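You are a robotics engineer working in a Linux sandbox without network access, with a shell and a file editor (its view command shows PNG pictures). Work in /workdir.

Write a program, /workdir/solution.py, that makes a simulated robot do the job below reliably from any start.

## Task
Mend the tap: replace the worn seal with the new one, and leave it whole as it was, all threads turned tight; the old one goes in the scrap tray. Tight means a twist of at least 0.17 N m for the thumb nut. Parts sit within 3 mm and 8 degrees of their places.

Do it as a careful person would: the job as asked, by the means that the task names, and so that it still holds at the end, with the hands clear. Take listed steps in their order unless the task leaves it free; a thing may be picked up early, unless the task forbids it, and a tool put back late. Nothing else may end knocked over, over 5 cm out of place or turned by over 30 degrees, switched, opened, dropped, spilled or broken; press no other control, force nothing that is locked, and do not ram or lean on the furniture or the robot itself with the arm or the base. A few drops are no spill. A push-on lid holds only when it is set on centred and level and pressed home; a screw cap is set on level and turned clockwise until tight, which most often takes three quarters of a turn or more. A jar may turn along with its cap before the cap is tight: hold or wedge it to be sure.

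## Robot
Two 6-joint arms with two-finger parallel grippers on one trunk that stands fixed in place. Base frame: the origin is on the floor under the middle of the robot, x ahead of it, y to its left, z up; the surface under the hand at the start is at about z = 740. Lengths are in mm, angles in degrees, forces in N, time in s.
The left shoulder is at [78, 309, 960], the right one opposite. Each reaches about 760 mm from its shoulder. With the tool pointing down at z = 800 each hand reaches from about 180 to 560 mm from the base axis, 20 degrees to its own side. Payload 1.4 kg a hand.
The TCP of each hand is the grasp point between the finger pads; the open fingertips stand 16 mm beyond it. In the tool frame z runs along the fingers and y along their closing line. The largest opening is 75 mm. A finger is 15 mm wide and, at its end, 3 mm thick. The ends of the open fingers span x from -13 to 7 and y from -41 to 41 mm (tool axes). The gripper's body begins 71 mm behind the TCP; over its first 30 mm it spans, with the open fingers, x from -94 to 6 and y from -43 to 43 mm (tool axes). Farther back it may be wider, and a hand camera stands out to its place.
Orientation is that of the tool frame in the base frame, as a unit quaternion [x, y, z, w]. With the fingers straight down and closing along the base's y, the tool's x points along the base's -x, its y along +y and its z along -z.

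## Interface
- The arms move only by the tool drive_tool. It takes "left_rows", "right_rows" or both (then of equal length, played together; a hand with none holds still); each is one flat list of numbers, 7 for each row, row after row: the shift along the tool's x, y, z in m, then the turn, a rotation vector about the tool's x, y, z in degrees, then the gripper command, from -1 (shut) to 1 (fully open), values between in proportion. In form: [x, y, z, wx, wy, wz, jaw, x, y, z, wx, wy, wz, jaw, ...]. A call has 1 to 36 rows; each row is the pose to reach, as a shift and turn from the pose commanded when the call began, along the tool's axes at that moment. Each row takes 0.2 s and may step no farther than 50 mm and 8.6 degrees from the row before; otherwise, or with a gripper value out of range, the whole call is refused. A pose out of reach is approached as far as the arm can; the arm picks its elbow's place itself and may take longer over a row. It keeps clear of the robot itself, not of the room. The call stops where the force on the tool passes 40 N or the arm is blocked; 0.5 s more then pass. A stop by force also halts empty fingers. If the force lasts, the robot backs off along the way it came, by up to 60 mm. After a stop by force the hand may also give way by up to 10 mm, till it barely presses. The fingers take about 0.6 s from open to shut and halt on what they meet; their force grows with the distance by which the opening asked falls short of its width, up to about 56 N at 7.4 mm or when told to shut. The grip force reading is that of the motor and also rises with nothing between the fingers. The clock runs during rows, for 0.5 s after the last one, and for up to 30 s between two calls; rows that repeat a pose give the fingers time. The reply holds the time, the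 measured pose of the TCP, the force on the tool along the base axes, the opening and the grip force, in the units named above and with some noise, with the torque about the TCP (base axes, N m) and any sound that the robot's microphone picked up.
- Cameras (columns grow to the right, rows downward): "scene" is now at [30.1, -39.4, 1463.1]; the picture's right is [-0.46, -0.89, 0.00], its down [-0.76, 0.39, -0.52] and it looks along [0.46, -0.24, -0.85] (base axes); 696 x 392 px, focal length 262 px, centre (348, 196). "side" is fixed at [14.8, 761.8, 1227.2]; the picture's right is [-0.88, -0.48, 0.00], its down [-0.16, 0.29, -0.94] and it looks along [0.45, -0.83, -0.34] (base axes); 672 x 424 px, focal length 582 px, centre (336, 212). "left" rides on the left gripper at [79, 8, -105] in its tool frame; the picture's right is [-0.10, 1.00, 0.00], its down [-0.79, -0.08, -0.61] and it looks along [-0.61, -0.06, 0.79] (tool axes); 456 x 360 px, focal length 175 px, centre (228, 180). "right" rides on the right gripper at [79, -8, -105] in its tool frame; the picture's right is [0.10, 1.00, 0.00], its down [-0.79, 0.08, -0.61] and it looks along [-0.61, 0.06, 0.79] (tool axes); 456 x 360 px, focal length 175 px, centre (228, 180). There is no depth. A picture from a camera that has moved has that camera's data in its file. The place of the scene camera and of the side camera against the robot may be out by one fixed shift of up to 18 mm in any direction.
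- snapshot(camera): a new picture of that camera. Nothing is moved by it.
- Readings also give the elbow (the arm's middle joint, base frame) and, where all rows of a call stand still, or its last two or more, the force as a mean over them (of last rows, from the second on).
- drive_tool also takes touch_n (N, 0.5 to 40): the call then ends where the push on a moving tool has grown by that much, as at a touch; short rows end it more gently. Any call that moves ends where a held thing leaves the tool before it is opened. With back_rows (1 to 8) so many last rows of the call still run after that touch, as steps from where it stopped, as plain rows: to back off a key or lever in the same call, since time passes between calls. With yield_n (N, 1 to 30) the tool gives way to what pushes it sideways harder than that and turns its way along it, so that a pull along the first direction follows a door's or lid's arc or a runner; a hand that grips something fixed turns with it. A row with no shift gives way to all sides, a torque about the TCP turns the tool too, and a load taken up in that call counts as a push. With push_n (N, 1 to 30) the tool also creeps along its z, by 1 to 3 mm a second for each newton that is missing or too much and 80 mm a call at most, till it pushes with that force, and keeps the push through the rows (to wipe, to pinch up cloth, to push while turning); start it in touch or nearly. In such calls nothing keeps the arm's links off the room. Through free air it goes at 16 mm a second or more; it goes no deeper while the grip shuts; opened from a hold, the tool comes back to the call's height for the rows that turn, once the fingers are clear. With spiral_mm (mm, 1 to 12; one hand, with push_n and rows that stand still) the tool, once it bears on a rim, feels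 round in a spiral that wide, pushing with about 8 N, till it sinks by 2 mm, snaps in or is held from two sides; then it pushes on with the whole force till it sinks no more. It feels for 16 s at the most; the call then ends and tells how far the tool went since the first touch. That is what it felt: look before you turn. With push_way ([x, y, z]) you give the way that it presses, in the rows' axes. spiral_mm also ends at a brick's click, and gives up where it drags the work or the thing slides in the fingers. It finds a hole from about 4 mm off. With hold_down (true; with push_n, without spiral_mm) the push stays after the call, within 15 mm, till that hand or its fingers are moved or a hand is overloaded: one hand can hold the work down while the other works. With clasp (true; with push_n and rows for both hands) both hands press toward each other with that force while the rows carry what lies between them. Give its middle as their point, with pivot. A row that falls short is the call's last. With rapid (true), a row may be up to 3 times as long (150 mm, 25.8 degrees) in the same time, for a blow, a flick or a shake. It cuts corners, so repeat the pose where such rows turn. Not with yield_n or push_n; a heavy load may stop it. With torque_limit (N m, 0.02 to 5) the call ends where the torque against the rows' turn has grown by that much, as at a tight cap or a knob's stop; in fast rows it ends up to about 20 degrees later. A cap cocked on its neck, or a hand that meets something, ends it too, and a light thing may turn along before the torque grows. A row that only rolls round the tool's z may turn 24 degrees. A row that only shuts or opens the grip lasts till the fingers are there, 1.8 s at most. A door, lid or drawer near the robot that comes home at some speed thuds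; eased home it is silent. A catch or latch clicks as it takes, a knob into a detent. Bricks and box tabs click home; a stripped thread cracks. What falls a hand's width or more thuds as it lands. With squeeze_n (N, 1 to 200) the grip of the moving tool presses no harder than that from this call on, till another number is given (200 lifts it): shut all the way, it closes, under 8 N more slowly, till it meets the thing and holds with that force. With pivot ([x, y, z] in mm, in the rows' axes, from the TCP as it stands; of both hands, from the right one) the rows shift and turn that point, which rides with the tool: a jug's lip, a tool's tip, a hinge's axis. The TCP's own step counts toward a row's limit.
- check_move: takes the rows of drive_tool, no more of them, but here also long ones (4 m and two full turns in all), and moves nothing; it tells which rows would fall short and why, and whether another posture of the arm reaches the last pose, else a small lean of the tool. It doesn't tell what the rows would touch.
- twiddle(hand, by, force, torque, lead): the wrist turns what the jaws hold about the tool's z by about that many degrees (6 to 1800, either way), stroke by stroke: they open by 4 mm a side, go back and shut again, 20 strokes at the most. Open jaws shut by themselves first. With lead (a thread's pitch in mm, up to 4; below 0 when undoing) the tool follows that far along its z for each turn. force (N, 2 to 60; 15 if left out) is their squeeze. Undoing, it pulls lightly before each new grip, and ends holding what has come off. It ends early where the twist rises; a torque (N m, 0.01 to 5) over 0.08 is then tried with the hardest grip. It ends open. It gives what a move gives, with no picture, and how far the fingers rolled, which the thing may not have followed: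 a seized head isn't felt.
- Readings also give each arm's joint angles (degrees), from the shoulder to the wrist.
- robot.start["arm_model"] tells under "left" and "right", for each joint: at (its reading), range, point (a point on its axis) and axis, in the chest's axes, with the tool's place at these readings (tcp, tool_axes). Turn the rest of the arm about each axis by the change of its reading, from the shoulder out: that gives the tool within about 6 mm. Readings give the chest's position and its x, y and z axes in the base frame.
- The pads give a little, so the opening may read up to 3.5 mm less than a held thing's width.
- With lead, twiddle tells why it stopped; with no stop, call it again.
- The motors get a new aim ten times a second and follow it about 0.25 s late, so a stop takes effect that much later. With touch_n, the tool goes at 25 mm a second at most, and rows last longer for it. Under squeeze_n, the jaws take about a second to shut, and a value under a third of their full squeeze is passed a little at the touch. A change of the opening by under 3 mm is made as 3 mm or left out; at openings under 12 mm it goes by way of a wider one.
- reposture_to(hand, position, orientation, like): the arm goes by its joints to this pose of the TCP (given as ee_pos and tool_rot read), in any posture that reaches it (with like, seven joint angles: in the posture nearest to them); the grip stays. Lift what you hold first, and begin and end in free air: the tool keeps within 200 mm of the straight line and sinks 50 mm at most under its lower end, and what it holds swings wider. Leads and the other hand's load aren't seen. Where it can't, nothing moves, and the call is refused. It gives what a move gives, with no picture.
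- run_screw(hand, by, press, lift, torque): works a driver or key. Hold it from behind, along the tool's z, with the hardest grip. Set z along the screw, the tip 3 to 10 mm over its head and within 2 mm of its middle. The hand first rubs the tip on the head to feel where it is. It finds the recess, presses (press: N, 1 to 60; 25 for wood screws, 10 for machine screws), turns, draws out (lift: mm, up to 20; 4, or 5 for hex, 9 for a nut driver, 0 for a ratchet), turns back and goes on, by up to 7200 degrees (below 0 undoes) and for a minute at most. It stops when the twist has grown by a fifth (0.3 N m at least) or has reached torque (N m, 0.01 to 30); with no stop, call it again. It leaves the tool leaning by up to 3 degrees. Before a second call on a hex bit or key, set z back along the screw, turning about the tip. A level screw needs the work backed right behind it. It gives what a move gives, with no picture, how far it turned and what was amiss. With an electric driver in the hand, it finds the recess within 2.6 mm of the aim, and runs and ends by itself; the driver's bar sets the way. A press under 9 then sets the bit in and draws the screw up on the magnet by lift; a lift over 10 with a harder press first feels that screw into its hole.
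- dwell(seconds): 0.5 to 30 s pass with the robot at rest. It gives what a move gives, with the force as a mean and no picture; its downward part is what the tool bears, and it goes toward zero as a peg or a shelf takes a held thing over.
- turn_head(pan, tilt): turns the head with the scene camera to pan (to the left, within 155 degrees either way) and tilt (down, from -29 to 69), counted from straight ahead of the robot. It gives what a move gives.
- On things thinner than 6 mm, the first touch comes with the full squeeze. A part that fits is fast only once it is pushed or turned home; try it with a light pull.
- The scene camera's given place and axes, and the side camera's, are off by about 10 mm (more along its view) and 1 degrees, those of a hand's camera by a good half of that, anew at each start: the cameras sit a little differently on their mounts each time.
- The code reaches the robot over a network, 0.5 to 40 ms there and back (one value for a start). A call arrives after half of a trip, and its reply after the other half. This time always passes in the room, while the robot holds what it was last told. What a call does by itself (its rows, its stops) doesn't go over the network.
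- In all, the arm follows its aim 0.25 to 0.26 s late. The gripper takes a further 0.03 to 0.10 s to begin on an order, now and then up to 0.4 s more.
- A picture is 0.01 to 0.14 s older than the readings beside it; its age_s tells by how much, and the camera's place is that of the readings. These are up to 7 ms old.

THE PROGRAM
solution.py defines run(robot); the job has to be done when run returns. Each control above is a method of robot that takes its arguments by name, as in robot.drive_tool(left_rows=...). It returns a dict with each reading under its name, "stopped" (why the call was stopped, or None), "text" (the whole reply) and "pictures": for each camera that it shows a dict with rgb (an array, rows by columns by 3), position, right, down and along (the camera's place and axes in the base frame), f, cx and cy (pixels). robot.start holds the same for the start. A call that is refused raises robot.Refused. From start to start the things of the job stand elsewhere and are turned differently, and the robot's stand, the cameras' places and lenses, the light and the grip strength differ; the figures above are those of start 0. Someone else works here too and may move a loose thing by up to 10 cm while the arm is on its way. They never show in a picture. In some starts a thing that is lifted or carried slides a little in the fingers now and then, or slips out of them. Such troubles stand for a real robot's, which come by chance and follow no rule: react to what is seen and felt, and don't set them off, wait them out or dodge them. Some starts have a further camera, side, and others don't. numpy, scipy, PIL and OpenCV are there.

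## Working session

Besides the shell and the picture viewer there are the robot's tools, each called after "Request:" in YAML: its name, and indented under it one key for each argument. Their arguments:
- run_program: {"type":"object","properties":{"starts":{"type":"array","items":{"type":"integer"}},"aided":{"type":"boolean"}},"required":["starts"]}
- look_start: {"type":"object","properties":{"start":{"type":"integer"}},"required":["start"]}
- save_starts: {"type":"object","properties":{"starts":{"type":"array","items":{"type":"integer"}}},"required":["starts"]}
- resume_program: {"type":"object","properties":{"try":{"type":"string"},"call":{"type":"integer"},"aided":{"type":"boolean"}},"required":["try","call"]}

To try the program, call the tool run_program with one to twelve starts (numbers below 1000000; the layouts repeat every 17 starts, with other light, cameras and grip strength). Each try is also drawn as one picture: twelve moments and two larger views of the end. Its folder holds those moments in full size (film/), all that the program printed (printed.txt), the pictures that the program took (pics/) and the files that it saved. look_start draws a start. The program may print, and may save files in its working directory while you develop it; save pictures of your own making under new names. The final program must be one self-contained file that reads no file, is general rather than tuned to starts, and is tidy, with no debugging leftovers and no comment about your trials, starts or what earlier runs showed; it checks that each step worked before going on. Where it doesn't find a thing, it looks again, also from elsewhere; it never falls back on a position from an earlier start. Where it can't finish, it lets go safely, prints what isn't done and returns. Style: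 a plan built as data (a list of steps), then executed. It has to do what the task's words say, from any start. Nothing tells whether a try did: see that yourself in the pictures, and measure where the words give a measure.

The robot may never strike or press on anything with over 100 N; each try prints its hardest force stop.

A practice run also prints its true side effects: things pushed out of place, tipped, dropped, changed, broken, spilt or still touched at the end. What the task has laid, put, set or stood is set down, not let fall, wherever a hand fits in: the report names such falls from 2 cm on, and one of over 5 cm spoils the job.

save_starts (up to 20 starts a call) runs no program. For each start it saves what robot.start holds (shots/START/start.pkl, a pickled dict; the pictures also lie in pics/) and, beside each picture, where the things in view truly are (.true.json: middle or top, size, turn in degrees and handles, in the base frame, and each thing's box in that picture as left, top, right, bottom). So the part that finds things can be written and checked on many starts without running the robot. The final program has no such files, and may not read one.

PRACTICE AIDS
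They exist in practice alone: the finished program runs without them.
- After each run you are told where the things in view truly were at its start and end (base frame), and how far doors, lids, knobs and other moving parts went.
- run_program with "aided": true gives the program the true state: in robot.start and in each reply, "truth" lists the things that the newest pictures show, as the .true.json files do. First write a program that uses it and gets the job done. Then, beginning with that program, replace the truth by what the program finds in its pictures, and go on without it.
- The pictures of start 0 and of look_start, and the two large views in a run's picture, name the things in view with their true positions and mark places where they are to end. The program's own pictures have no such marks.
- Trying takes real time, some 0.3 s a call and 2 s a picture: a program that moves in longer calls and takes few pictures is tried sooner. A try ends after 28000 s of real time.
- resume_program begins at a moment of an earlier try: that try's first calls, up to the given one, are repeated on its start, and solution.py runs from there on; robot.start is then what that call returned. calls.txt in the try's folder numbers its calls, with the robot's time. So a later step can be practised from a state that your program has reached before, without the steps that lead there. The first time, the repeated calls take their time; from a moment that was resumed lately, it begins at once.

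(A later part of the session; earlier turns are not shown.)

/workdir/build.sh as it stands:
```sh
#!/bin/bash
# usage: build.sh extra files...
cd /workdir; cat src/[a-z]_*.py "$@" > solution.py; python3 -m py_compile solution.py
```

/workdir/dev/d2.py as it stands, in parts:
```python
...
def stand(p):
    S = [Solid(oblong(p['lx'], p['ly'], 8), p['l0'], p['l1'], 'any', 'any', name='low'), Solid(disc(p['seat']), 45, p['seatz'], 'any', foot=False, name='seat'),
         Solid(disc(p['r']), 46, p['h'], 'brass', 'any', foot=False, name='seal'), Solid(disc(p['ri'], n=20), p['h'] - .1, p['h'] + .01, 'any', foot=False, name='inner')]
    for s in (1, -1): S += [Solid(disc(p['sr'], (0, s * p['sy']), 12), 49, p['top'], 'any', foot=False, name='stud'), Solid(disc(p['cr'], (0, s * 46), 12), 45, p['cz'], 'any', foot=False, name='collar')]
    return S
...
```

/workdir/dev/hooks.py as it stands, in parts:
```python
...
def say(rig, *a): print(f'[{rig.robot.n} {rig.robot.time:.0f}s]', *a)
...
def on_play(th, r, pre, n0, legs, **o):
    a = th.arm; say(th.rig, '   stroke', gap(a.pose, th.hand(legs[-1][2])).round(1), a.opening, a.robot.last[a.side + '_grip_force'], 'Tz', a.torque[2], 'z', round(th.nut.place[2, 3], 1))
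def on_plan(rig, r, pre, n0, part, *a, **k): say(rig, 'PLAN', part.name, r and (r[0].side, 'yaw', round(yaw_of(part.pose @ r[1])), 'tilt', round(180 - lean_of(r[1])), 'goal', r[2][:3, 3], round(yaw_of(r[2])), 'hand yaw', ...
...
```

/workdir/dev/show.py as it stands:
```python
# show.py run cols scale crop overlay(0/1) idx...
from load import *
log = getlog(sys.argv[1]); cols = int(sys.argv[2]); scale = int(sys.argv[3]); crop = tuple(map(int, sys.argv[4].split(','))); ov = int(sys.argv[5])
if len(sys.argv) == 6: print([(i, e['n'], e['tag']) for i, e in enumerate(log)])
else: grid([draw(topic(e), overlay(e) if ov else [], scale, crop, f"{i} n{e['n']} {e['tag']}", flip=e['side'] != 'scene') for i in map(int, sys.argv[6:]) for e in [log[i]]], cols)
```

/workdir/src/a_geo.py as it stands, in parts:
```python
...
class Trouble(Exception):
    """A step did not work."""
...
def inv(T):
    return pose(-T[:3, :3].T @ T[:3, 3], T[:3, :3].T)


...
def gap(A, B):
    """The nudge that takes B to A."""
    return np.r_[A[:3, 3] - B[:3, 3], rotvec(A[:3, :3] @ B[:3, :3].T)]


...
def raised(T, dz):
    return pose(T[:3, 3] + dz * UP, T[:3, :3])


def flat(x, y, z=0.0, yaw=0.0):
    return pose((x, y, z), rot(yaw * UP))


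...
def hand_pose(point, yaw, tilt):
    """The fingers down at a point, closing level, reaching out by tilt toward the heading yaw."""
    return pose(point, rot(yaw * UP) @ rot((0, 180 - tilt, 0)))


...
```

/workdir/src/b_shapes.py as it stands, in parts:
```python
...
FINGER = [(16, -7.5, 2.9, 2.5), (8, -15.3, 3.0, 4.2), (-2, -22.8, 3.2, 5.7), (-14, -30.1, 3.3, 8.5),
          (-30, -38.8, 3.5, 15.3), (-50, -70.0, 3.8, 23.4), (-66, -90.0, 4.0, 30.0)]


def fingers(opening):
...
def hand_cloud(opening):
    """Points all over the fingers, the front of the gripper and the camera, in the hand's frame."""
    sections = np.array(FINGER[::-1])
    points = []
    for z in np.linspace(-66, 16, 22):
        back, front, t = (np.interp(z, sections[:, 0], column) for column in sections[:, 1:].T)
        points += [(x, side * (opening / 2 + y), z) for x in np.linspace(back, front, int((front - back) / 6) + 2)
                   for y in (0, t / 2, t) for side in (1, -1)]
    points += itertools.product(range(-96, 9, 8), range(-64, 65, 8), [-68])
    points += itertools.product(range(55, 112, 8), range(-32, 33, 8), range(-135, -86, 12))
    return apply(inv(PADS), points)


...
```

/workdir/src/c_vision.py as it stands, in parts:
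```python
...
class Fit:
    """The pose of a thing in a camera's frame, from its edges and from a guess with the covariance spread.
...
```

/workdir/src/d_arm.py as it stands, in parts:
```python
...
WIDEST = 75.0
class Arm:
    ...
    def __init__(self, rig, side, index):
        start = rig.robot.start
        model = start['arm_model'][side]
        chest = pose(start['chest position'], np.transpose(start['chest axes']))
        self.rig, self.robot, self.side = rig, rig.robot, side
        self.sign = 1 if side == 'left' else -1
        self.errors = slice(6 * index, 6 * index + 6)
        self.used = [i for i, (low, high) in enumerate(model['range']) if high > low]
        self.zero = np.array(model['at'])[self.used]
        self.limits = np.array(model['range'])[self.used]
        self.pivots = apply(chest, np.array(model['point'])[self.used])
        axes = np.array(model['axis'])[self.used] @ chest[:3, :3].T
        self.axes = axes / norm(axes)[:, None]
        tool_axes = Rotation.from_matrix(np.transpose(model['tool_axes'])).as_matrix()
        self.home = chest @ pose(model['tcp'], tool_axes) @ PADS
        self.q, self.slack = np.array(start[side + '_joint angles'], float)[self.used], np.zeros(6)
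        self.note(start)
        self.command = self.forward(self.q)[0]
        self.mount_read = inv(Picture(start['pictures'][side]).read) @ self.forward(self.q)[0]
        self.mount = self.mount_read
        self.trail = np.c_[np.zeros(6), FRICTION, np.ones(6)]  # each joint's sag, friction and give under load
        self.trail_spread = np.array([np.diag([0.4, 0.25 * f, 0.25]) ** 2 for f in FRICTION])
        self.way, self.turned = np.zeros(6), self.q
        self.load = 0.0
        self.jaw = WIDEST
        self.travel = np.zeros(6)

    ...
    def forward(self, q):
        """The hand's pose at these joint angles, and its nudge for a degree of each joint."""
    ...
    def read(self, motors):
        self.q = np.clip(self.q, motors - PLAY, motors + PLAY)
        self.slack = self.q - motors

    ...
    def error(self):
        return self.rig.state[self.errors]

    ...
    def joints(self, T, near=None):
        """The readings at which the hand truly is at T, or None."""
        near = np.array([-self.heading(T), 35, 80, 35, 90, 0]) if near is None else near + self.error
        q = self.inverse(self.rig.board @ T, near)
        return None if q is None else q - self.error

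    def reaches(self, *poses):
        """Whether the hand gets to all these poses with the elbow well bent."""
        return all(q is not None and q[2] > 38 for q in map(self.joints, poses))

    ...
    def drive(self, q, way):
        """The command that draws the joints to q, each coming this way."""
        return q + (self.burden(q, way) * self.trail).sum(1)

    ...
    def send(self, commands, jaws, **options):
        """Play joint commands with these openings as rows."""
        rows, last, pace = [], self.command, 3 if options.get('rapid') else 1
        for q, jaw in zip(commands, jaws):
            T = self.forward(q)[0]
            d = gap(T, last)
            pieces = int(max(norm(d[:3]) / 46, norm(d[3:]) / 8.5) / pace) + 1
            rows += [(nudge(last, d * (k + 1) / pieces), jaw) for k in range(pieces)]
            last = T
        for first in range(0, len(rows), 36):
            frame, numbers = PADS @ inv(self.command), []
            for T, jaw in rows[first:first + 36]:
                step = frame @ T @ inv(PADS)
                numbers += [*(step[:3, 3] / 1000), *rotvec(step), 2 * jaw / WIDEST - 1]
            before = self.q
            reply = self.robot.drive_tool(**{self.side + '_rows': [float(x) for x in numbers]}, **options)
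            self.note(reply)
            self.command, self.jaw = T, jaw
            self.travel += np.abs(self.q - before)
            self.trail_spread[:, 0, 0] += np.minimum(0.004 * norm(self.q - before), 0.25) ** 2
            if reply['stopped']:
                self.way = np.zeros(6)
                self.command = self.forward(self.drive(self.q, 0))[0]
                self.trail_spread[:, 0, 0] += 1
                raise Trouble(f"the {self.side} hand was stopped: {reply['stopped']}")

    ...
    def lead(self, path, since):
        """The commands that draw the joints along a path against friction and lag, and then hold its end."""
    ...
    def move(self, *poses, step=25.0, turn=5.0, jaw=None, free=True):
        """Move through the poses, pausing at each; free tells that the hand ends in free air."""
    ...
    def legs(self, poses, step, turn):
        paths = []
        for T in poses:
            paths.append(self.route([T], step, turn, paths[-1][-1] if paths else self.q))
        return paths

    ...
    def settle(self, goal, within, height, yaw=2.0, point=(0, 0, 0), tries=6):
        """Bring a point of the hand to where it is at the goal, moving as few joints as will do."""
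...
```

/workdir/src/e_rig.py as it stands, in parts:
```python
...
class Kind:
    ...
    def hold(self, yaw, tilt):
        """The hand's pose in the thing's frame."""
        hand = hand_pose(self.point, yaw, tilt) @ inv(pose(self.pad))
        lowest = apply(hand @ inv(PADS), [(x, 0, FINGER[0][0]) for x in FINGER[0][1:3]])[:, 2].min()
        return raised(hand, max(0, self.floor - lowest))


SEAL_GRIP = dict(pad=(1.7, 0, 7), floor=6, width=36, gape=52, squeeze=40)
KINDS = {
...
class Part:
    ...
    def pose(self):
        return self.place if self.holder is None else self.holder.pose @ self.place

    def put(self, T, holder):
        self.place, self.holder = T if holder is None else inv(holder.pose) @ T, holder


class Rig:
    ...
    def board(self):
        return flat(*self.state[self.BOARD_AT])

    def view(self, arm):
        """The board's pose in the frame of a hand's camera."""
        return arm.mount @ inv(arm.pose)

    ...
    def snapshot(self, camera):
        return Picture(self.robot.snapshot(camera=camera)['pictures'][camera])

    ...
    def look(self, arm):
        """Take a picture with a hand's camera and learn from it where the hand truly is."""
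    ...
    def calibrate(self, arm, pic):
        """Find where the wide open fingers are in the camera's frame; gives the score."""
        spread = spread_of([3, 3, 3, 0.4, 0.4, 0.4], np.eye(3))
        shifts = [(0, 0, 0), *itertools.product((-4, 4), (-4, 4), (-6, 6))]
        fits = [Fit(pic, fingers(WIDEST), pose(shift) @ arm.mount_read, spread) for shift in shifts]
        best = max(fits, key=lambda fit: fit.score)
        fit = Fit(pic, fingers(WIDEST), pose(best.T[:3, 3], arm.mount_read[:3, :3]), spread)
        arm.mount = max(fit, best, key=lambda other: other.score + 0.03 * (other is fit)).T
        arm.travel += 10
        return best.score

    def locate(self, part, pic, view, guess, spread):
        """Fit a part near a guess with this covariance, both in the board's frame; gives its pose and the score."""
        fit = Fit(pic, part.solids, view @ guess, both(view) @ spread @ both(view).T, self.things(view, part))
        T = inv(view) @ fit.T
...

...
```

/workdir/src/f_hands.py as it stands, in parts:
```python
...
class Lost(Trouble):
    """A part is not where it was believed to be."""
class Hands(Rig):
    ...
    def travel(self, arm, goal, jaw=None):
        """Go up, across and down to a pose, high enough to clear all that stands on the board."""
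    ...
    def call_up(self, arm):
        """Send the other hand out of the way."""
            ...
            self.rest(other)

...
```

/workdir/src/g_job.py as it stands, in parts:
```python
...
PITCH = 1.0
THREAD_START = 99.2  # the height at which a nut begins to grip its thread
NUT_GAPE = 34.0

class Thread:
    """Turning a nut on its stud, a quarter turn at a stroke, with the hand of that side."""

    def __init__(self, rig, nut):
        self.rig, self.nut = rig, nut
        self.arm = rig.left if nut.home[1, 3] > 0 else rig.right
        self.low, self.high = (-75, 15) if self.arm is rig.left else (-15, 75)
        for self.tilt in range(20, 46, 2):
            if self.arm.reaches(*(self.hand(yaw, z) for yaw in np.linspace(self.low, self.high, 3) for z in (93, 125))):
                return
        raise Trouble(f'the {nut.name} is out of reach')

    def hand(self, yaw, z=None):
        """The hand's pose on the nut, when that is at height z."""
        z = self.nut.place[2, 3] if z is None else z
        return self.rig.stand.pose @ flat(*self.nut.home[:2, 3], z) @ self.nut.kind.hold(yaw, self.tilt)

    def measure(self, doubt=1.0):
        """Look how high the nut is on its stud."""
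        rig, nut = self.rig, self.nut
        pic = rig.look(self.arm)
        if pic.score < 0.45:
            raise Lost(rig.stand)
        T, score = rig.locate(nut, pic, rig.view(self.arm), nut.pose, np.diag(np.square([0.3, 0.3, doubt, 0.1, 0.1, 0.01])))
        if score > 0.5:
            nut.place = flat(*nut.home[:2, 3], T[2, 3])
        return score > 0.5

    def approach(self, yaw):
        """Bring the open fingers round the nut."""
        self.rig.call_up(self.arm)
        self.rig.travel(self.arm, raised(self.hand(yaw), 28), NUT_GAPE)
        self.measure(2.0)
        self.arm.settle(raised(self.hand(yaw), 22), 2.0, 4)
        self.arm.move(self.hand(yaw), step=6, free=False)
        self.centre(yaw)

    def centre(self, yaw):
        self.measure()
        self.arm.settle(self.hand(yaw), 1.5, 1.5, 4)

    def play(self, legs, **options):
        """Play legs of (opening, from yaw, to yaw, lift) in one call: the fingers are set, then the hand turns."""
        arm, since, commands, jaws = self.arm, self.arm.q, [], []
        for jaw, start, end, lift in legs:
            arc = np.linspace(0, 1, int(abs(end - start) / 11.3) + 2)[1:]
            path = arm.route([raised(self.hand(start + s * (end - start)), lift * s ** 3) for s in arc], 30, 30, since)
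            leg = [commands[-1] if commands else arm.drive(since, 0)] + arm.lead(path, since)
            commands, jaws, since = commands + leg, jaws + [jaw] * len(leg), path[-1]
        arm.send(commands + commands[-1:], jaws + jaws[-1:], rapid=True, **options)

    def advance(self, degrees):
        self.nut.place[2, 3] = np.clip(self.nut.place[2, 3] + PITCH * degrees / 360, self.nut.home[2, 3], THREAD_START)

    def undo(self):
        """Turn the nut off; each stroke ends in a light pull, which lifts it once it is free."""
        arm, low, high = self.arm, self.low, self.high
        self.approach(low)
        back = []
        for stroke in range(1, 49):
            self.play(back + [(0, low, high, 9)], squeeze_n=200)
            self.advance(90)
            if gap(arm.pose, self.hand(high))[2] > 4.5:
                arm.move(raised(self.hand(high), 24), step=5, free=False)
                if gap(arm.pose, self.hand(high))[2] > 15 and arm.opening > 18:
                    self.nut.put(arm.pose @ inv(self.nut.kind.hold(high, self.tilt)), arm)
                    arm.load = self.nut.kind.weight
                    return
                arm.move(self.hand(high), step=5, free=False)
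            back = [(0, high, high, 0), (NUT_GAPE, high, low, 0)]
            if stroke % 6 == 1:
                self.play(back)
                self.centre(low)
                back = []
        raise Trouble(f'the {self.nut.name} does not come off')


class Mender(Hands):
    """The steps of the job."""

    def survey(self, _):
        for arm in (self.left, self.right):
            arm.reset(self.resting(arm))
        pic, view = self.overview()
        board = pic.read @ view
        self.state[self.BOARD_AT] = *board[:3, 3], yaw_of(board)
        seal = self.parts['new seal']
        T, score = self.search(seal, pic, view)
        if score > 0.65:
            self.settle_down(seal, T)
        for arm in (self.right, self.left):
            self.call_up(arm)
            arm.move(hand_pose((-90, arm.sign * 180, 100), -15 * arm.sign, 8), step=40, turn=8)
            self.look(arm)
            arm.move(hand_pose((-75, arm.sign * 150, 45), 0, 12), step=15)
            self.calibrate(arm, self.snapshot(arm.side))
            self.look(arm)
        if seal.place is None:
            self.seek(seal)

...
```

```bash
cd /workdir && for k in 2 3 4 5 7 10; do echo start $k; grep -h "mount\|TOUCH\|STOP\|SEARCH" runs/018_start$k/printed.txt | cut -c1-130; done; grep -v "^   *\.$" runs/018_start5/printed.txt | cut -c1-170 | tail -32 | head -20
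```

```text
start 2
[4 4s] SEARCH new seal [ 36.8 234.9  -0.1] 0.79 
[8 8s] mount [ 2.49 -1.03 -5.94  0.21  0.17 -0.1 ] 0.85
[14 16s] mount [  4.78  -8.72 -12.89   0.19   0.11  -0.18] 0.87
[22 25s] TOUCH left 12 lean 11.8 [3.7 3.7 1.6 1.6]
[30 35s] TOUCH left 32 lean 31.8 [7.1 7.1 1.6 1.6]
[38 50s] TOUCH right 12 lean 12.8 [14.1 13.9 11.8 11.6]
[46 61s] TOUCH right 32 lean 31.7 [6.7 7.1 1.2 1.6]
start 3
[4 4s] SEARCH new seal [ 70.1 211.7  -0.1] 0.78 
[8 9s] mount [-3.35 -0.59  9.99  0.19  0.09 -0.11] 0.77
[14 17s] mount [ 2.66  1.4   4.08 -0.02  0.15  0.09] 0.88
[22 26s] TOUCH left 12 lean 12.6 [3.5 3.5 1.2 1.2]
[30 36s] TOUCH left 32 lean 31.7 [6.5 6.6 1.  1.1]
[38 54s] TOUCH right 12 lean 13.5 [46.  46.4 43.6 43.9]
[46 65s] TOUCH right 32 lean 31.4 [7.4 6.9 2.  1.5]
start 4
[4 4s] SEARCH new seal [ 22.5 194.1  -0.1] 0.81 
[8 9s] mount [ 3.06  2.55 -2.56  0.04  0.17  0.  ] 0.89
[14 18s] mount [ 0.08 -2.79 -4.79  0.24 -0.05 -0.2 ] 0.92
[22 26s] TOUCH left 12 lean 12.1 [4.  4.  1.8 1.8]
[30 37s] TOUCH left 32 lean 32.3 [7.1 7.1 1.6 1.5]
[38 53s] TOUCH right 12 lean 12.2 [8.8 7.7 6.7 5.5]
[46 64s] TOUCH right 32 lean 31.4 [7.8 7.4 2.4 2. ]
start 5
[4 4s] SEARCH new seal [-67.  247.7  -0.1] 0.79 
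[8 9s] mount [ 13.19  -2.2  -12.59   0.05   0.15  -0.03] 0.9
[14 18s] mount [ 3.28 -3.98 -1.13  0.13  0.03 -0.18] 0.91
[22 27s] TOUCH left 12 lean 12.3 [4.1 4.1 1.9 1.9]
[30 38s] TOUCH left 32 lean 32.6 [7.3 7.2 1.7 1.6]
[38 55s] TOUCH right 12 lean 11.3 [32.  31.6 29.9 29.6]
   STOPPED 41 stopped in row 10 (right hand): the force on the tool passed its limit at 40 N (the readings are from after the stop
start 7
[4 4s] SEARCH new seal [ 18.1 215.4  -0. ] 0.82 
[8 8s] mount [ 6.16 -2.92 -4.85 -0.16  0.19  0.17] 0.88
[14 16s] mount [ 2.18 -2.38 -1.35 -0.36  0.07  0.23] 0.95
[22 26s] TOUCH left 12 lean 12.1 [3.6 3.5 1.4 1.3]
[30 36s] TOUCH left 32 lean 32.2 [6.8 6.9 1.3 1.4]
[38 51s] TOUCH right 12 lean 13.2 [6.4 5.9 4.  3.6]
[46 62s] TOUCH right 32 lean 31.5 [6.7 6.9 1.3 1.5]
start 10
[4 4s] SEARCH new seal [-76.9 224.3  -0.1] 0.79 
[8 9s] mount [-1.96  1.55  4.17  0.14  0.14 -0.09] 0.89
[14 18s] mount [-7.21 -1.21  4.55  0.16 -0.03 -0.14] 0.91
[22 27s] TOUCH left 12 lean 12.3 [4.  4.  1.8 1.8]
[30 37s] TOUCH left 32 lean 31.6 [7.  7.2 1.6 1.7]
[38 55s] TOUCH right 12 lean 14.3 [48.6 49.5 46.1 46.9]
[46 66s] TOUCH right 32 lean 30.9 [7.7 6.7 2.3 1.3]
[26 33s] look#9 l jump [-0.3 -0.7 -2.8] [(0.89, 72), (0.7, 258)] stand [ 0.  -0.5  0. ]
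[27 35s]    move l [-60. 115.   4.] miss [ 2.4 -1.1  6.6 -0.1 -0.4 -0.4] F [-4.4  0.  12.1] load 0.0
[28 36s]    DIP 7 [-0.  0. -0.  0.  0. -0.] F [-5.1  1.2 11. ]
[29 38s]    DIP 5 [-0.3  0.1 -0.1  0.   0.1 -0. ] F [-3.6  0.8  9.2]
[30 38s] look#10 l jump [ 0.5 -0.8  0.8] [(0.97, 75), (0.58, 254)] stand [-0.  -0.7  0. ]
[30 38s] TOUCH left 32 lean 32.6 [7.3 7.2 1.7 1.6]
[31 40s]    move l [-60. 115.  30.] miss [-0.3 -0.3  0.7 -0.2 -0.5 -0.1] F [-0.8  0.  -5.1] load 0.0
[32 43s]    move l [-173.  284.  219.] miss [-2.5  1.2  0.3  0.1  0.2 -0.1] F [-4.4 -3.4 -3.8] load 0.0
[33 48s]    move r [ -60. -115.   20.] miss [-0.6  0.8 25.1  0.1 -0.3 -0.1] F [-2.1 -3.2 13.6] load 0.0
[34 48s] look#11 r jump [-0.4 -0.3 -0.2] [(0.94, 54), (0.95, 229)] stand [ 0.  -0.6  0. ]
[35 52s]    move r [ -60. -115.    4.] miss [-4.2 -1.1 35.2 -0.1 -0.   0.2] F [-6.  -3.4 21. ] load 0.0
[36 53s]    DIP 7 [-2.7 -2.  -0.3 -0.5  0.7  0. ] F [-6.5 -4.2  6. ]
[37 55s]    DIP 5 [-0.1 -0.1 -0.  -0.   0.  -0. ] F [-2.3 -2.2  4.6]
[38 55s] look#12 r jump [ 0.6 -0.6 -0.9] [(0.9, 58), (0.97, 225)] stand [ 0.1 -0.6  0. ]
[38 55s] TOUCH right 12 lean 11.3 [32.  31.6 29.9 29.6]
[39 56s]    move r [ -60. -115.   30.] miss [-6.3 -4.4  8.1 -0.8  1.   0.1] F [-10.5  -9.3   7.8] load 0.0
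[40 58s]    move r [ -66. -119.   50.] miss [ 0.9  0.6 -7.5 -0.1  0.1 -0. ] F [-2.  -2.  -2.3] load 0.0
   STOPPED 41 stopped in row 10 (right hand): the force on the tool passed its limit at 40 N (the readings are from after the stop); the commanded pose is now the measure
   TEXT 41 stops so far: 1, the hardest at 40 N
   TEXT 41 stopped in row 10 (right hand): the force on the tool passed its limit at 40 N (the readings are from after the stop); the commanded pose is now the measured o
```

```bash
cd /workdir && python3 - <<'E'
p='src/e_rig.py'; s=open(p).read()
s=s.replace("shifts = [(0, 0, 0), *itertools.product((-4, 4), (-4, 4), (-6, 6))]","shifts = itertools.product((0, -8, 8), (0, -6, 6), (0, -10, 10))")
s=s.replace("""        fit = Fit(pic, fingers(WIDEST), pose(best.T[:3, 3], arm.mount_read[:3, :3]), spread)
        arm.mount = max(fit, best, key=lambda other: other.score + 0.03 * (other is fit)).T
        arm.travel += 10
        return best.score
""","""        best = Fit(pic, fingers(WIDEST), pose(best.T[:3, 3], arm.mount_read[:3, :3]), spread)
        if best.score > arm.mount_score - 0.05:
            arm.mount, arm.mount_score = best.T, best.score
            arm.travel += 10
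        return best.score
""")
s=s.replace("[(x, 0, FINGER[0][0]) for x in FINGER[0][1:3]]","[(x, 0, FINGERTIP) for x in FINGER[0][1:3]]")
s=s.replace("floor=6, width=36","floor=4.5, width=36")
open(p,'w').write(s)
p='src/b_shapes.py'; s=open(p).read()
s=s.replace("""(-66, -90.0, 4.0, 30.0)]
""","""(-66, -90.0, 4.0, 30.0)]
FINGERTIP = 17.5  # how far past the TCP a finger touches
""").replace("for z in np.linspace(-66, 16, 22):","for z in np.linspace(-66, FINGERTIP, 22):")
open(p,'w').write(s)
p='src/d_arm.py'; s=open(p).read()
s=s.replace("        self.mount = self.mount_read\n","        self.mount, self.mount_score = self.mount_read, 0.0\n")
s=s.replace("self.command = self.forward(self.drive(self.q, 0))[0]","self.command = self.forward(self.q - self.slack)[0]")
open(p,'w').write(s)
p='src/g_job.py'; s=open(p).read()
s=s.replace("""            arm.move(hand_pose((-90, arm.sign * 180, 100), -15 * arm.sign, 8), step=40, turn=8)
            self.look(arm)
            arm.move(hand_pose((-75, arm.sign * 150, 45), 0, 12), step=15)
            self.calibrate(arm, self.snapshot(arm.side))
            self.look(arm)
""","""            for place in (-100, arm.sign * 190, 100), (-75, arm.sign * 160, 50):
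                arm.move(hand_pose(place, 0, 10), step=30, turn=8)
                self.calibrate(arm, self.snapshot(arm.side))
                self.look(arm)
""")
a=s.index("class Thread"); b=s.index("class Mender")
s=s[:a]+'''class Thread:
    """Turning a nut on its stud, a quarter turn at a stroke, with the hand of that side."""

    def __init__(self, rig, nut):
        self.rig, self.nut = rig, nut
        self.arm = rig.left if nut.home[1, 3] > 0 else rig.right
        self.low, self.high = (-75, 15) if self.arm is rig.left else (-15, 75)
        self.errors = {}  # the joints' reading errors at the two ends of a stroke
        self.yaw = None
        for self.tilt in range(20, 46, 2):
            if self.arm.reaches(*(self.hand(yaw, z) for yaw in np.linspace(self.low, self.high, 3) for z in (93, 125))):
                return
        raise Trouble(f'the {nut.name} is out of reach')

    @property
    def height(self):
        return self.nut.place[2, 3]

    def hand(self, yaw, z=None):
        """The hand's pose on the nut, when that is at height z."""
        on_stud = flat(*self.nut.home[:2, 3], self.height if z is None else z)
        return self.rig.stand.pose @ on_stud @ self.nut.kind.hold(yaw, self.tilt)

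    def measure(self, doubt=0.7):
        """Look where the hand is, and how high the nut is on its stud."""
        rig, nut = self.rig, self.nut
        for doubt in (doubt, 2.5):
            pic = rig.look(self.arm)
            if pic.score < 0.45:
                raise Lost(rig.stand)
            self.errors[self.yaw] = self.arm.error.copy()
            spread = np.diag(np.square([0.3, 0.3, doubt, 0.1, 0.1, 0.01]))
            T, score = rig.locate(nut, pic, rig.view(self.arm), nut.pose, spread)
            if score > 0.5:
                nut.place = flat(*nut.home[:2, 3], T[2, 3])
                return
        raise Lost(nut)

    def centre(self):
        self.measure()
        self.arm.settle(self.hand(self.yaw), 1.5, 1.5, 4)

    def approach(self, first, last):
        """Bring the open fingers round the nut, and learn the arm's errors at both ends of a stroke."""
        self.yaw = last
        self.rig.call_up(self.arm)
        self.rig.travel(self.arm, raised(self.hand(last), 28), NUT_GAPE)
        self.measure(2.0)
        self.arm.settle(raised(self.hand(last), 22), 2.0, 4)
        self.arm.move(self.hand(last), step=6, free=False)
        self.centre()
        self.play([(NUT_GAPE, first)])
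        self.centre()

    def error_at(self, yaw):
        if self.low not in self.errors or self.high not in self.errors:
            return self.arm.error
        share = (yaw - self.low) / (self.high - self.low)
        return (1 - share) * self.errors[self.low] + share * self.errors[self.high]

    def play(self, legs, press=0.0, pace=11.3, **options):
        """Play legs of (opening, yaw) in one call: the fingers are set, then the hand turns to that yaw.

        Shut fingers aim lower by press.
        """
        arm, since, commands, jaws = self.arm, self.arm.q, [], []
        for jaw, end in legs:
            path = [since]
            for yaw in np.linspace(self.yaw, end, int(abs(end - self.yaw) / pace) + 2)[1:]:
                q = arm.joints(raised(self.hand(yaw), -press * (jaw == 0)), path[-1])
                if q is None:
                    raise Trouble(f'the {self.nut.name} is out of reach')
                path.append(q + arm.error - self.error_at(yaw))
            leg = [commands[-1] if commands else arm.drive(since, 0)] + arm.lead(path[1:], since)
            commands, jaws, since, self.yaw = commands + leg, jaws + [jaw] * len(leg), path[-1], end
        arm.send(commands + commands[-1:], jaws + jaws[-1:], rapid=True, **options)
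        self.rig.state[arm.errors] = self.error_at(self.yaw)

    def stroke(self, first, last, **options):
        """Take a new grip and turn the nut."""
        self.play([(NUT_GAPE, first)] * int(self.yaw != first) + [(0, last)], press=1.0, **options)
        if self.arm.opening < self.nut.kind.width - 6:
            raise Lost(self.nut)
        self.nut.place[2, 3] = np.clip(self.height + PITCH * (last - first) / 360, self.nut.home[2, 3], THREAD_START)

    def pull(self):
        """Pull lightly at the nut; gives whether it came off."""
        arm, before = self.arm, self.arm.pose
        for arm.load in (0.4, 2.5, 5.0):
            arm.move(raised(before, 14), step=5, free=False)
            if gap(arm.pose, before)[2] > 8:
                self.nut.put(gap_free := arm.pose @ inv(before) @ self.nut.pose, arm)
                arm.load = self.nut.kind.weight
                return True
        arm.load = 0.0
        arm.move(raised(before, -1), step=5, free=False)
        return False

    def undo(self):
        """Turn the nut off; it ends in the fingers."""
        self.approach(self.low, self.high)
        for count in range(1, 45):
            self.stroke(self.low, self.high, squeeze_n=200)
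            lifted = gap(self.arm.pose, self.hand(self.high))[2] > 3.5
            if (lifted or self.height > THREAD_START - 0.1) and self.pull():
                return
            if count % 7 == 0:
                self.play([(NUT_GAPE, self.low)])
                self.centre()
        raise Trouble(f'the {self.nut.name} does not come off')


'''.replace("gap_free := ","")+s[b:]
open(p,'w').write(s)
p='dev/hooks.py'; s=open(p).read()
s=s.replace("th.hand(legs[-1][2])","th.hand(legs[-1][1])")
open(p,'w').write(s)
E
cat > dev/x2.py <<'E'
LAST = 1
def extra(rig):
    th = Thread(rig, rig.parts['left nut']); arm = th.arm
    def nutyaw():
        r = rig.robot.snapshot(camera='left')
        return [t['yaw'] for t in r['truth'] if t['name'] == 'thumb nut' and t['centre'][1] > rig.board[1, 3]]
    def rep(tag, look=True): say(rig, 'RAMP', tag, 'cmd', th.yaw, 'lag', round(gap(arm.pose, th.hand(th.yaw))[5], 2), 'T', arm.torque, 'grip', rig.robot.last['left_grip_force'], arm.opening, nutyaw() if look else '')
    th.approach(th.low, th.high)
    th.play([(0, th.low + 0.1)], squeeze_n=200); rep('grip')
    for d in (2, 4, 6, 8, 12, 20, 30): th.play([(0, th.low + d)]); rep('undo')
    th.play([(0, th.high)]); rep('undo')
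    for y in (-15, -35, -45, -55, -60, -65, -69, -72, -75): th.play([(0, y)]); rep('do')
    for sq in (12, 20, 30, 200):
        th.play([(NUT_GAPE, 0)]); th.play([(0, -0.1)], squeeze_n=sq); rep(f'grip {sq}')
        for y in (-2, -4, -6, -9, -13, -20, -40): th.play([(0, y)]); rep(f'more {sq}', y in (-4, -9, -20, -40))
    th.play([(NUT_GAPE, -40)]); arm.move(raised(arm.pose, 40))
E
./build.sh dev/hooks.py dev/x2.py
```

```text
(no output)
```

Request:
run_program:
  starts: [3,9]
  aided: true

```text
start 3: the program ran to its end; ended at 115 s after 120 calls; force stops 0; side effects: none; picture: runs/019_start3/film.png
truly, at the start (base frame, mm): new seal middle [543.0, 260.0, 758.0], turned -7.0 degrees; valve body middle [466.0, 34.0, 819.0], turned -90.0 degrees; nozzle flange middle [472.0, 50.0, 865.0], turned -90.0 degrees; thumb nut middle [472.0, 96.0, 853.0], turned -90.0 degrees; thumb nut middle [472.0, 4.0, 853.0], turned -90.0 degrees; tap scrap top [472.0, -215.0, 756.0], turned -90.0 degrees; tap stand middle [472.0, 50.0, 804.0], turned -90.0 degrees; green parts board middle [472.0, 50.0, 746.0], turned -90.0 degrees; scrap tray middle [472.0, -215.0, 766.0], turned -90.0 degrees
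truly, at the end (base frame, mm): new seal middle [543.0, 260.0, 758.0], turned -7.0 degrees; valve body middle [466.0, 34.0, 819.0], turned -90.0 degrees; nozzle flange middle [472.0, 50.0, 865.0], turned -90.0 degrees; thumb nut middle [472.0, 96.0, 853.0], turned -134.0 degrees; thumb nut middle [472.0, 4.0, 853.0], turned -90.0 degrees; tap scrap top [472.0, -215.0, 756.0], turned -90.0 degrees; tap stand middle [472.0, 50.0, 804.0], turned -90.0 degrees; green parts board middle [472.0, 50.0, 746.0], turned -90.0 degrees; tap leaflet middle [768.0, 21.0, 873.0], turned -104.0 degrees; scrap tray middle [472.0, -215.0, 766.0], turned -90.0 degrees
                                                                                                                                                                                                                                                                                                                                                                                                                                                                                                                                                                                                                                                                                                                                                                                                                                                                                                                                                                                                                                                                                                                                                                                                                                                                                                                                                                                                                                                                                                                                                                                                                                                                                                                                                                                                          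                                                                                                                                                                                                                                                                                                                                                                                                                                                                                                                                                                                                                                                                                                                                                                                        .

start 9: the program ran to its end; ended at 121 s after 123 calls; force stops 0; side effects: none; picture: runs/019_start9/film.png
truly, at the start (base frame, mm): new seal middle [565.0, 325.0, 758.0], turned 72.0 degrees; valve body middle [516.0, 84.0, 819.0], turned -90.0 degrees; nozzle flange middle [522.0, 100.0, 865.0], turned -90.0 degrees; thumb nut middle [522.0, 146.0, 853.0], turned -90.0 degrees; thumb nut middle [522.0, 54.0, 853.0], turned -90.0 degrees; tap scrap top [522.0, -165.0, 756.0], turned -90.0 degrees; tap stand middle [522.0, 100.0, 804.0], turned -90.0 degrees; green parts board middle [522.0, 100.0, 746.0], turned -90.0 degrees; scrap tray middle [522.0, -165.0, 766.0], turned -90.0 degrees
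truly, at the end (base frame, mm): new seal middle [565.0, 325.0, 758.0], turned 72.0 degrees; valve body middle [517.0, 84.0, 819.0], turned -90.0 degrees; nozzle flange middle [522.0, 100.0, 865.0], turned -90.0 degrees; thumb nut middle [522.0, 146.0, 853.0], turned -130.0 degrees; thumb nut middle [522.0, 54.0, 853.0], turned -90.0 degrees; tap scrap top [522.0, -165.0, 756.0], turned -90.0 degrees; tap stand middle [522.0, 100.0, 804.0], turned -90.0 degrees; green parts board middle [522.0, 100.0, 746.0], turned -90.0 degrees; tap leaflet middle [799.0, 94.0, 873.0], turned -88.0 degrees; scrap tray middle [522.0, -165.0, 766.0], turned -90.0 degrees
                                                                                                                                                                                                                                                                                                                                                                                                                                                                                                                                                                                                                                                                                                                                                                                                                                                                                                                                                                                                                                                                                                                                                                                                                                                                                                                                                                                                                                                                                                                                                                                                                                                                                                                                                                                                      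                                                                                                                                                                                                                                                                                                                                                                                                                                                                                                                                                                                                                                                                                                                                                                                            .
```

```bash
cd /workdir; for k in 3 9; do echo start $k; grep -h "RAMP\|STOP\|TEXT\|Error\|END" runs/019_start$k/printed.txt | cut -c1-130; done
```

```text
start 3
[28 35s] RAMP grip cmd -74.9 lag 0.82 T [0.04 0.   0.16] grip 60.5 23.2 [-90.0]
[30 36s] RAMP undo cmd -73 lag -0.73 T [-0.02  0.15 -0.17] grip 60.2 23.2 [-90.0]
[32 38s] RAMP undo cmd -71 lag -0.57 T [-0.15 -0.01 -0.14] grip 59.9 23.2 [-88.0]
[34 39s] RAMP undo cmd -69 lag -0.06 T [-0.12  0.13 -0.18] grip 60.0 23.2 [-85.0]
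[36 40s] RAMP undo cmd -67 lag -0.2 T [-0.12  0.08 -0.11] grip 59.5 23.2 [-83.0]
[38 42s] RAMP undo cmd -63 lag -0.08 T [-0.1  -0.11 -0.11] grip 59.7 23.2 [-79.0]
[40 43s] RAMP undo cmd -55 lag -0.28 T [-0.08 -0.16 -0.1 ] grip 59.8 23.2 [-71.0]
[42 44s] RAMP undo cmd -45 lag -0.05 T [-0.11 -0.05 -0.12] grip 59.7 23.2 [-61.0]
[44 47s] RAMP undo cmd 15 lag -0.06 T [-0.32  0.06 -0.04] grip 60.2 23.2 [-1.0]
[46 48s] RAMP do cmd -15 lag -0.15 T [0.3  0.14 0.12] grip 59.8 23.2 [-31.0]
[48 50s] RAMP do cmd -35 lag -0.39 T [ 0.03 -0.32  0.06] grip 59.8 23.2 [-51.0]
[50 51s] RAMP do cmd -45 lag -0.24 T [ 0.05 -0.33  0.13] grip 60.0 23.2 [-61.0]
[52 53s] RAMP do cmd -55 lag -0.35 T [ 0.29 -0.12  0.08] grip 60.0 23.2 [-71.0]
[54 54s] RAMP do cmd -60 lag -0.01 T [ 0.18 -0.17  0.1 ] grip 60.3 23.2 [-76.0]
[56 56s] RAMP do cmd -65 lag -0.33 T [ 0.16 -0.5   0.11] grip 59.8 23.2 [-81.0]
[58 57s] RAMP do cmd -69 lag -0.04 T [ 0.25 -0.27  0.13] grip 60.3 23.2 [-85.0]
[60 58s] RAMP do cmd -72 lag -0.06 T [ 0.17 -0.41  0.16] grip 59.8 23.2 [-88.0]
[62 60s] RAMP do cmd -75 lag 0.6 T [ 0.2  -0.2   0.16] grip 59.7 23.2 [-90.0]
[65 64s] RAMP grip 12 cmd -0.1 lag 0.12 T [0.04 0.05 0.14] grip 14.2 24.2 [-90.0]
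[66 65s] RAMP more 12 cmd -2 lag 0.36 T [0.12 0.07 0.1 ] grip 14.4 24.2 
[68 66s] RAMP more 12 cmd -4 lag 0.55 T [0.03 0.04 0.15] grip 14.8 24.2 [-90.0]
[69 68s] RAMP more 12 cmd -6 lag 0.23 T [0.12 0.04 0.09] grip 13.6 24.0 
[71 69s] RAMP more 12 cmd -9 lag 0.37 T [0.08 0.02 0.15] grip 12.8 24.0 [-90.0]
[72 70s] RAMP more 12 cmd -13 lag 0.45 T [0.13 0.02 0.17] grip 10.9 23.8 
[74 72s] RAMP more 12 cmd -20 lag 0.87 T [0.11 0.05 0.24] grip 11.3 23.8 [-94.0]
[76 73s] RAMP more 12 cmd -40 lag 0.23 T [ 0.04 -0.08  0.12] grip 13.7 24.0 [-101.0]
[79 77s] RAMP grip 20 cmd -0.1 lag 0.12 T [-0.1  -0.04  0.1 ] grip 16.4 23.8 [-101.0]
[80 78s] RAMP more 20 cmd -2 lag 0.8 T [0.08 0.05 0.22] grip 17.2 23.8 
[82 79s] RAMP more 20 cmd -4 lag 0.54 T [0.12 0.02 0.27] grip 17.5 24.0 [-102.0]
[83 81s] RAMP more 20 cmd -6 lag 0.93 T [0.12 0.02 0.24] grip 17.3 24.0 
[85 82s] RAMP more 20 cmd -9 lag 0.57 T [0.09 0.08 0.22] grip 18.1 24.0 [-102.0]
[86 83s] RAMP more 20 cmd -13 lag 0.44 T [0.08 0.04 0.13] grip 18.3 24.0 
[88 85s] RAMP more 20 cmd -20 lag 0.31 T [0.02 0.07 0.15] grip 15.5 23.8 [-102.0]
[90 86s] RAMP more 20 cmd -40 lag 0.6 T [ 0.11 -0.14  0.23] grip 18.6 24.0 [-103.0]
[93 90s] RAMP grip 30 cmd -0.1 lag 0.35 T [-0.22 -0.04  0.08] grip 27.9 23.5 [-103.0]
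[94 91s] RAMP more 30 cmd -2 lag 1.52 T [0.06 0.1  0.29] grip 28.3 23.5 
[96 92s] RAMP more 30 cmd -4 lag 1.55 T [0.16 0.11 0.36] grip 28.1 23.5 [-105.0]
[97 94s] RAMP more 30 cmd -6 lag 1.38 T [0.08 0.13 0.38] grip 28.1 23.5 
[99 95s] RAMP more 30 cmd -9 lag 1.69 T [0.24 0.06 0.4 ] grip 28.7 23.5 [-110.0]
[100 96s] RAMP more 30 cmd -13 lag 1.7 T [0.25 0.08 0.39] grip 29.2 23.5 
[102 98s] RAMP more 30 cmd -20 lag 1.26 T [0.16 0.07 0.32] grip 30.8 24.0 [-112.0]
[104 99s] RAMP more 30 cmd -40 lag 0.91 T [ 0.14 -0.15  0.35] grip 27.2 23.5 [-112.0]
[107 102s] RAMP grip 200 cmd -0.1 lag 0.32 T [-0.34 -0.23  0.06] grip 60.6 23.5 [-112.0]
[108 104s] RAMP more 200 cmd -2 lag 0.74 T [-0.1   0.    0.19] grip 60.4 23.2 
[110 105s] RAMP more 200 cmd -4 lag 1.11 T [0.09 0.09 0.26] grip 60.4 23.2 [-112.0]
[111 106s] RAMP more 200 cmd -6 lag 1.61 T [0.19 0.06 0.37] grip 60.8 23.0 
[113 108s] RAMP more 200 cmd -9 lag 1.88 T [0.29 0.09 0.42] grip 60.3 23.0 [-113.0]
[114 109s] RAMP more 200 cmd -13 lag 2.19 T [0.35 0.18 0.51] grip 59.9 23.0 
[116 111s] RAMP more 200 cmd -20 lag 2.8 T [0.37 0.15 0.62] grip 59.7 23.0 [-122.0]
[118 112s] RAMP more 200 cmd -40 lag 2.95 T [ 0.32 -0.25  0.72] grip 60.5 23.5 [-133.0]
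[120 115s] END real 291
start 9
[31 40s] RAMP grip cmd -74.9 lag 0.05 T [ 0.18  0.01 -0.09] grip 52.8 23.5 [-90.0]
[33 41s] RAMP undo cmd -73 lag -0.33 T [-0.08  0.   -0.13] grip 53.2 23.5 [-88.0]
[35 42s] RAMP undo cmd -71 lag -0.3 T [-0.02  0.2  -0.18] grip 53.0 23.5 [-86.0]
[37 44s] RAMP undo cmd -69 lag -0.77 T [ 0.01 -0.32 -0.19] grip 53.0 23.5 [-85.0]
[39 45s] RAMP undo cmd -67 lag -0.39 T [-0.06 -0.23 -0.13] grip 52.5 23.5 [-83.0]
[41 46s] RAMP undo cmd -63 lag -0.27 T [-0.13 -0.13 -0.12] grip 53.0 23.5 [-78.0]
[43 48s] RAMP undo cmd -55 lag -0.29 T [ 0.05  0.01 -0.1 ] grip 52.7 23.5 [-70.0]
[45 49s] RAMP undo cmd -45 lag -0.21 T [-0.1  -0.11 -0.08] grip 53.1 23.5 [-60.0]
[47 52s] RAMP undo cmd 15 lag 0.2 T [-0.22 -0.25 -0.12] grip 52.9 23.5 [1.0]
[49 53s] RAMP do cmd -15 lag -0.14 T [0.2  0.22 0.15] grip 53.0 23.5 [-30.0]
[51 55s] RAMP do cmd -35 lag -0.11 T [ 0.1  -0.02  0.11] grip 52.6 23.5 [-50.0]
[53 56s] RAMP do cmd -45 lag -0.38 T [ 0.16 -0.35  0.16] grip 53.0 23.5 [-60.0]
[55 58s] RAMP do cmd -55 lag -0.08 T [0.23 0.02 0.11] grip 52.7 23.5 [-70.0]
[57 59s] RAMP do cmd -60 lag -0.25 T [ 0.14 -0.48  0.16] grip 53.2 23.5 [-75.0]
[59 60s] RAMP do cmd -65 lag -0.11 T [ 0.21 -0.12  0.13] grip 53.4 23.5 [-80.0]
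[61 62s] RAMP do cmd -69 lag -0.29 T [ 0.17 -0.46  0.18] grip 52.5 23.5 [-84.0]
[63 63s] RAMP do cmd -72 lag -0.04 T [ 0.17 -0.39  0.19] grip 53.1 23.5 [-87.0]
[65 65s] RAMP do cmd -75 lag 0.12 T [ 0.24 -0.37  0.21] grip 53.1 23.5 [-90.0]
[68 69s] RAMP grip 12 cmd -0.1 lag -0.22 T [-0.16 -0.11  0.05] grip 8.2 24.7 [-90.0]
[69 70s] RAMP more 12 cmd -2 lag 0.32 T [-0.05 -0.03  0.2 ] grip 7.6 24.7 
[71 71s] RAMP more 12 cmd -4 lag 0.0 T [0.18 0.08 0.18] grip 8.2 24.7 [-90.0]
[72 73s] RAMP more 12 cmd -6 lag 0.18 T [0.07 0.05 0.15] grip 7.7 24.7 
[74 75s] RAMP more 12 cmd -9 lag -0.19 T [0.15 0.13 0.13] grip 13.7 24.0 [-90.0]
[75 76s] RAMP more 12 cmd -13 lag 0.0 T [ 0.06 -0.13  0.2 ] grip 12.3 24.0 
[77 77s] RAMP more 12 cmd -20 lag 0.5 T [ 0.13 -0.05  0.25] grip 12.7 24.0 [-94.0]
[79 79s] RAMP more 12 cmd -40 lag 0.39 T [ 0.12 -0.13  0.24] grip 14.6 24.2 [-103.0]
[82 82s] RAMP grip 20 cmd -0.1 lag -0.2 T [-0.18 -0.03  0.08] grip 15.6 24.0 [-103.0]
[83 84s] RAMP more 20 cmd -2 lag 1.14 T [-0.06  0.04  0.27] grip 16.1 24.0 
[85 85s] RAMP more 20 cmd -4 lag 1.04 T [0.   0.04 0.32] grip 15.5 24.0 [-105.0]
[86 86s] RAMP more 20 cmd -6 lag 1.04 T [0.03 0.08 0.32] grip 16.3 24.0 
[88 88s] RAMP more 20 cmd -9 lag 0.82 T [0.07 0.15 0.3 ] grip 16.6 24.0 [-107.0]
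[89 89s] RAMP more 20 cmd -13 lag 0.77 T [0.05 0.12 0.3 ] grip 17.5 24.2 
[91 90s] RAMP more 20 cmd -20 lag 0.58 T [ 0.02 -0.09  0.23] grip 17.0 24.2 [-107.0]
[93 92s] RAMP more 20 cmd -40 lag 0.79 T [ 0.07 -0.13  0.32] grip 16.4 24.0 [-107.0]
[96 95s] RAMP grip 30 cmd -0.1 lag 0.17 T [-0.26 -0.11  0.09] grip 25.9 23.8 [-107.0]
[97 97s] RAMP more 30 cmd -2 lag 1.24 T [-0.08  0.02  0.31] grip 26.2 23.8 
[99 98s] RAMP more 30 cmd -4 lag 1.21 T [-0.06  0.07  0.37] grip 26.2 23.8 [-109.0]
[100 99s] RAMP more 30 cmd -6 lag 1.32 T [ 0.11 -0.08  0.43] grip 25.6 23.8 
[102 101s] RAMP more 30 cmd -9 lag 1.7 T [0.11 0.04 0.48] grip 31.9 23.5 [-112.0]
[103 102s] RAMP more 30 cmd -13 lag 1.88 T [0.15 0.14 0.46] grip 31.5 23.5 
[105 104s] RAMP more 30 cmd -20 lag 2.12 T [0.03 0.11 0.51] grip 31.6 23.8 [-119.0]
[107 105s] RAMP more 30 cmd -40 lag 0.33 T [ 0.12 -0.08  0.28] grip 28.3 23.8 [-121.0]
[110 108s] RAMP grip 200 cmd -0.1 lag 0.18 T [-0.15 -0.08  0.19] grip 52.5 24.0 [-121.0]
[111 110s] RAMP more 200 cmd -2 lag 1.89 T [-0.15  0.04  0.46] grip 52.9 24.0 
[113 111s] RAMP more 200 cmd -4 lag 1.73 T [0.28 0.01 0.49] grip 52.9 24.0 [-123.0]
[114 112s] RAMP more 200 cmd -6 lag 1.71 T [ 0.25 -0.09  0.5 ] grip 52.9 24.0 
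[116 114s] RAMP more 200 cmd -9 lag 1.29 T [0.2  0.15 0.39] grip 52.9 24.0 [-125.0]
[117 115s] RAMP more 200 cmd -13 lag 1.0 T [ 0.14 -0.01  0.38] grip 52.4 23.8 
[119 117s] RAMP more 200 cmd -20 lag 1.41 T [0.29 0.12 0.42] grip 52.8 23.5 [-126.0]
[121 118s] RAMP more 200 cmd -40 lag 2.47 T [ 0.17 -0.09  0.61] grip 53.2 23.8 [-130.0]
[123 121s] END real 385
```

```bash
cd /workdir && grep -h "END real" runs/018*/printed.txt
cd dev; python3 show.py 16_1 2 2 0,60,456,300 1 30 33 34 36
```

```text
[47 68s] END real 135
[47 62s] END real 125
[47 67s] END real 142
[47 65s] END real 132
[41 60s] END real 114
[47 63s] END real 121
```

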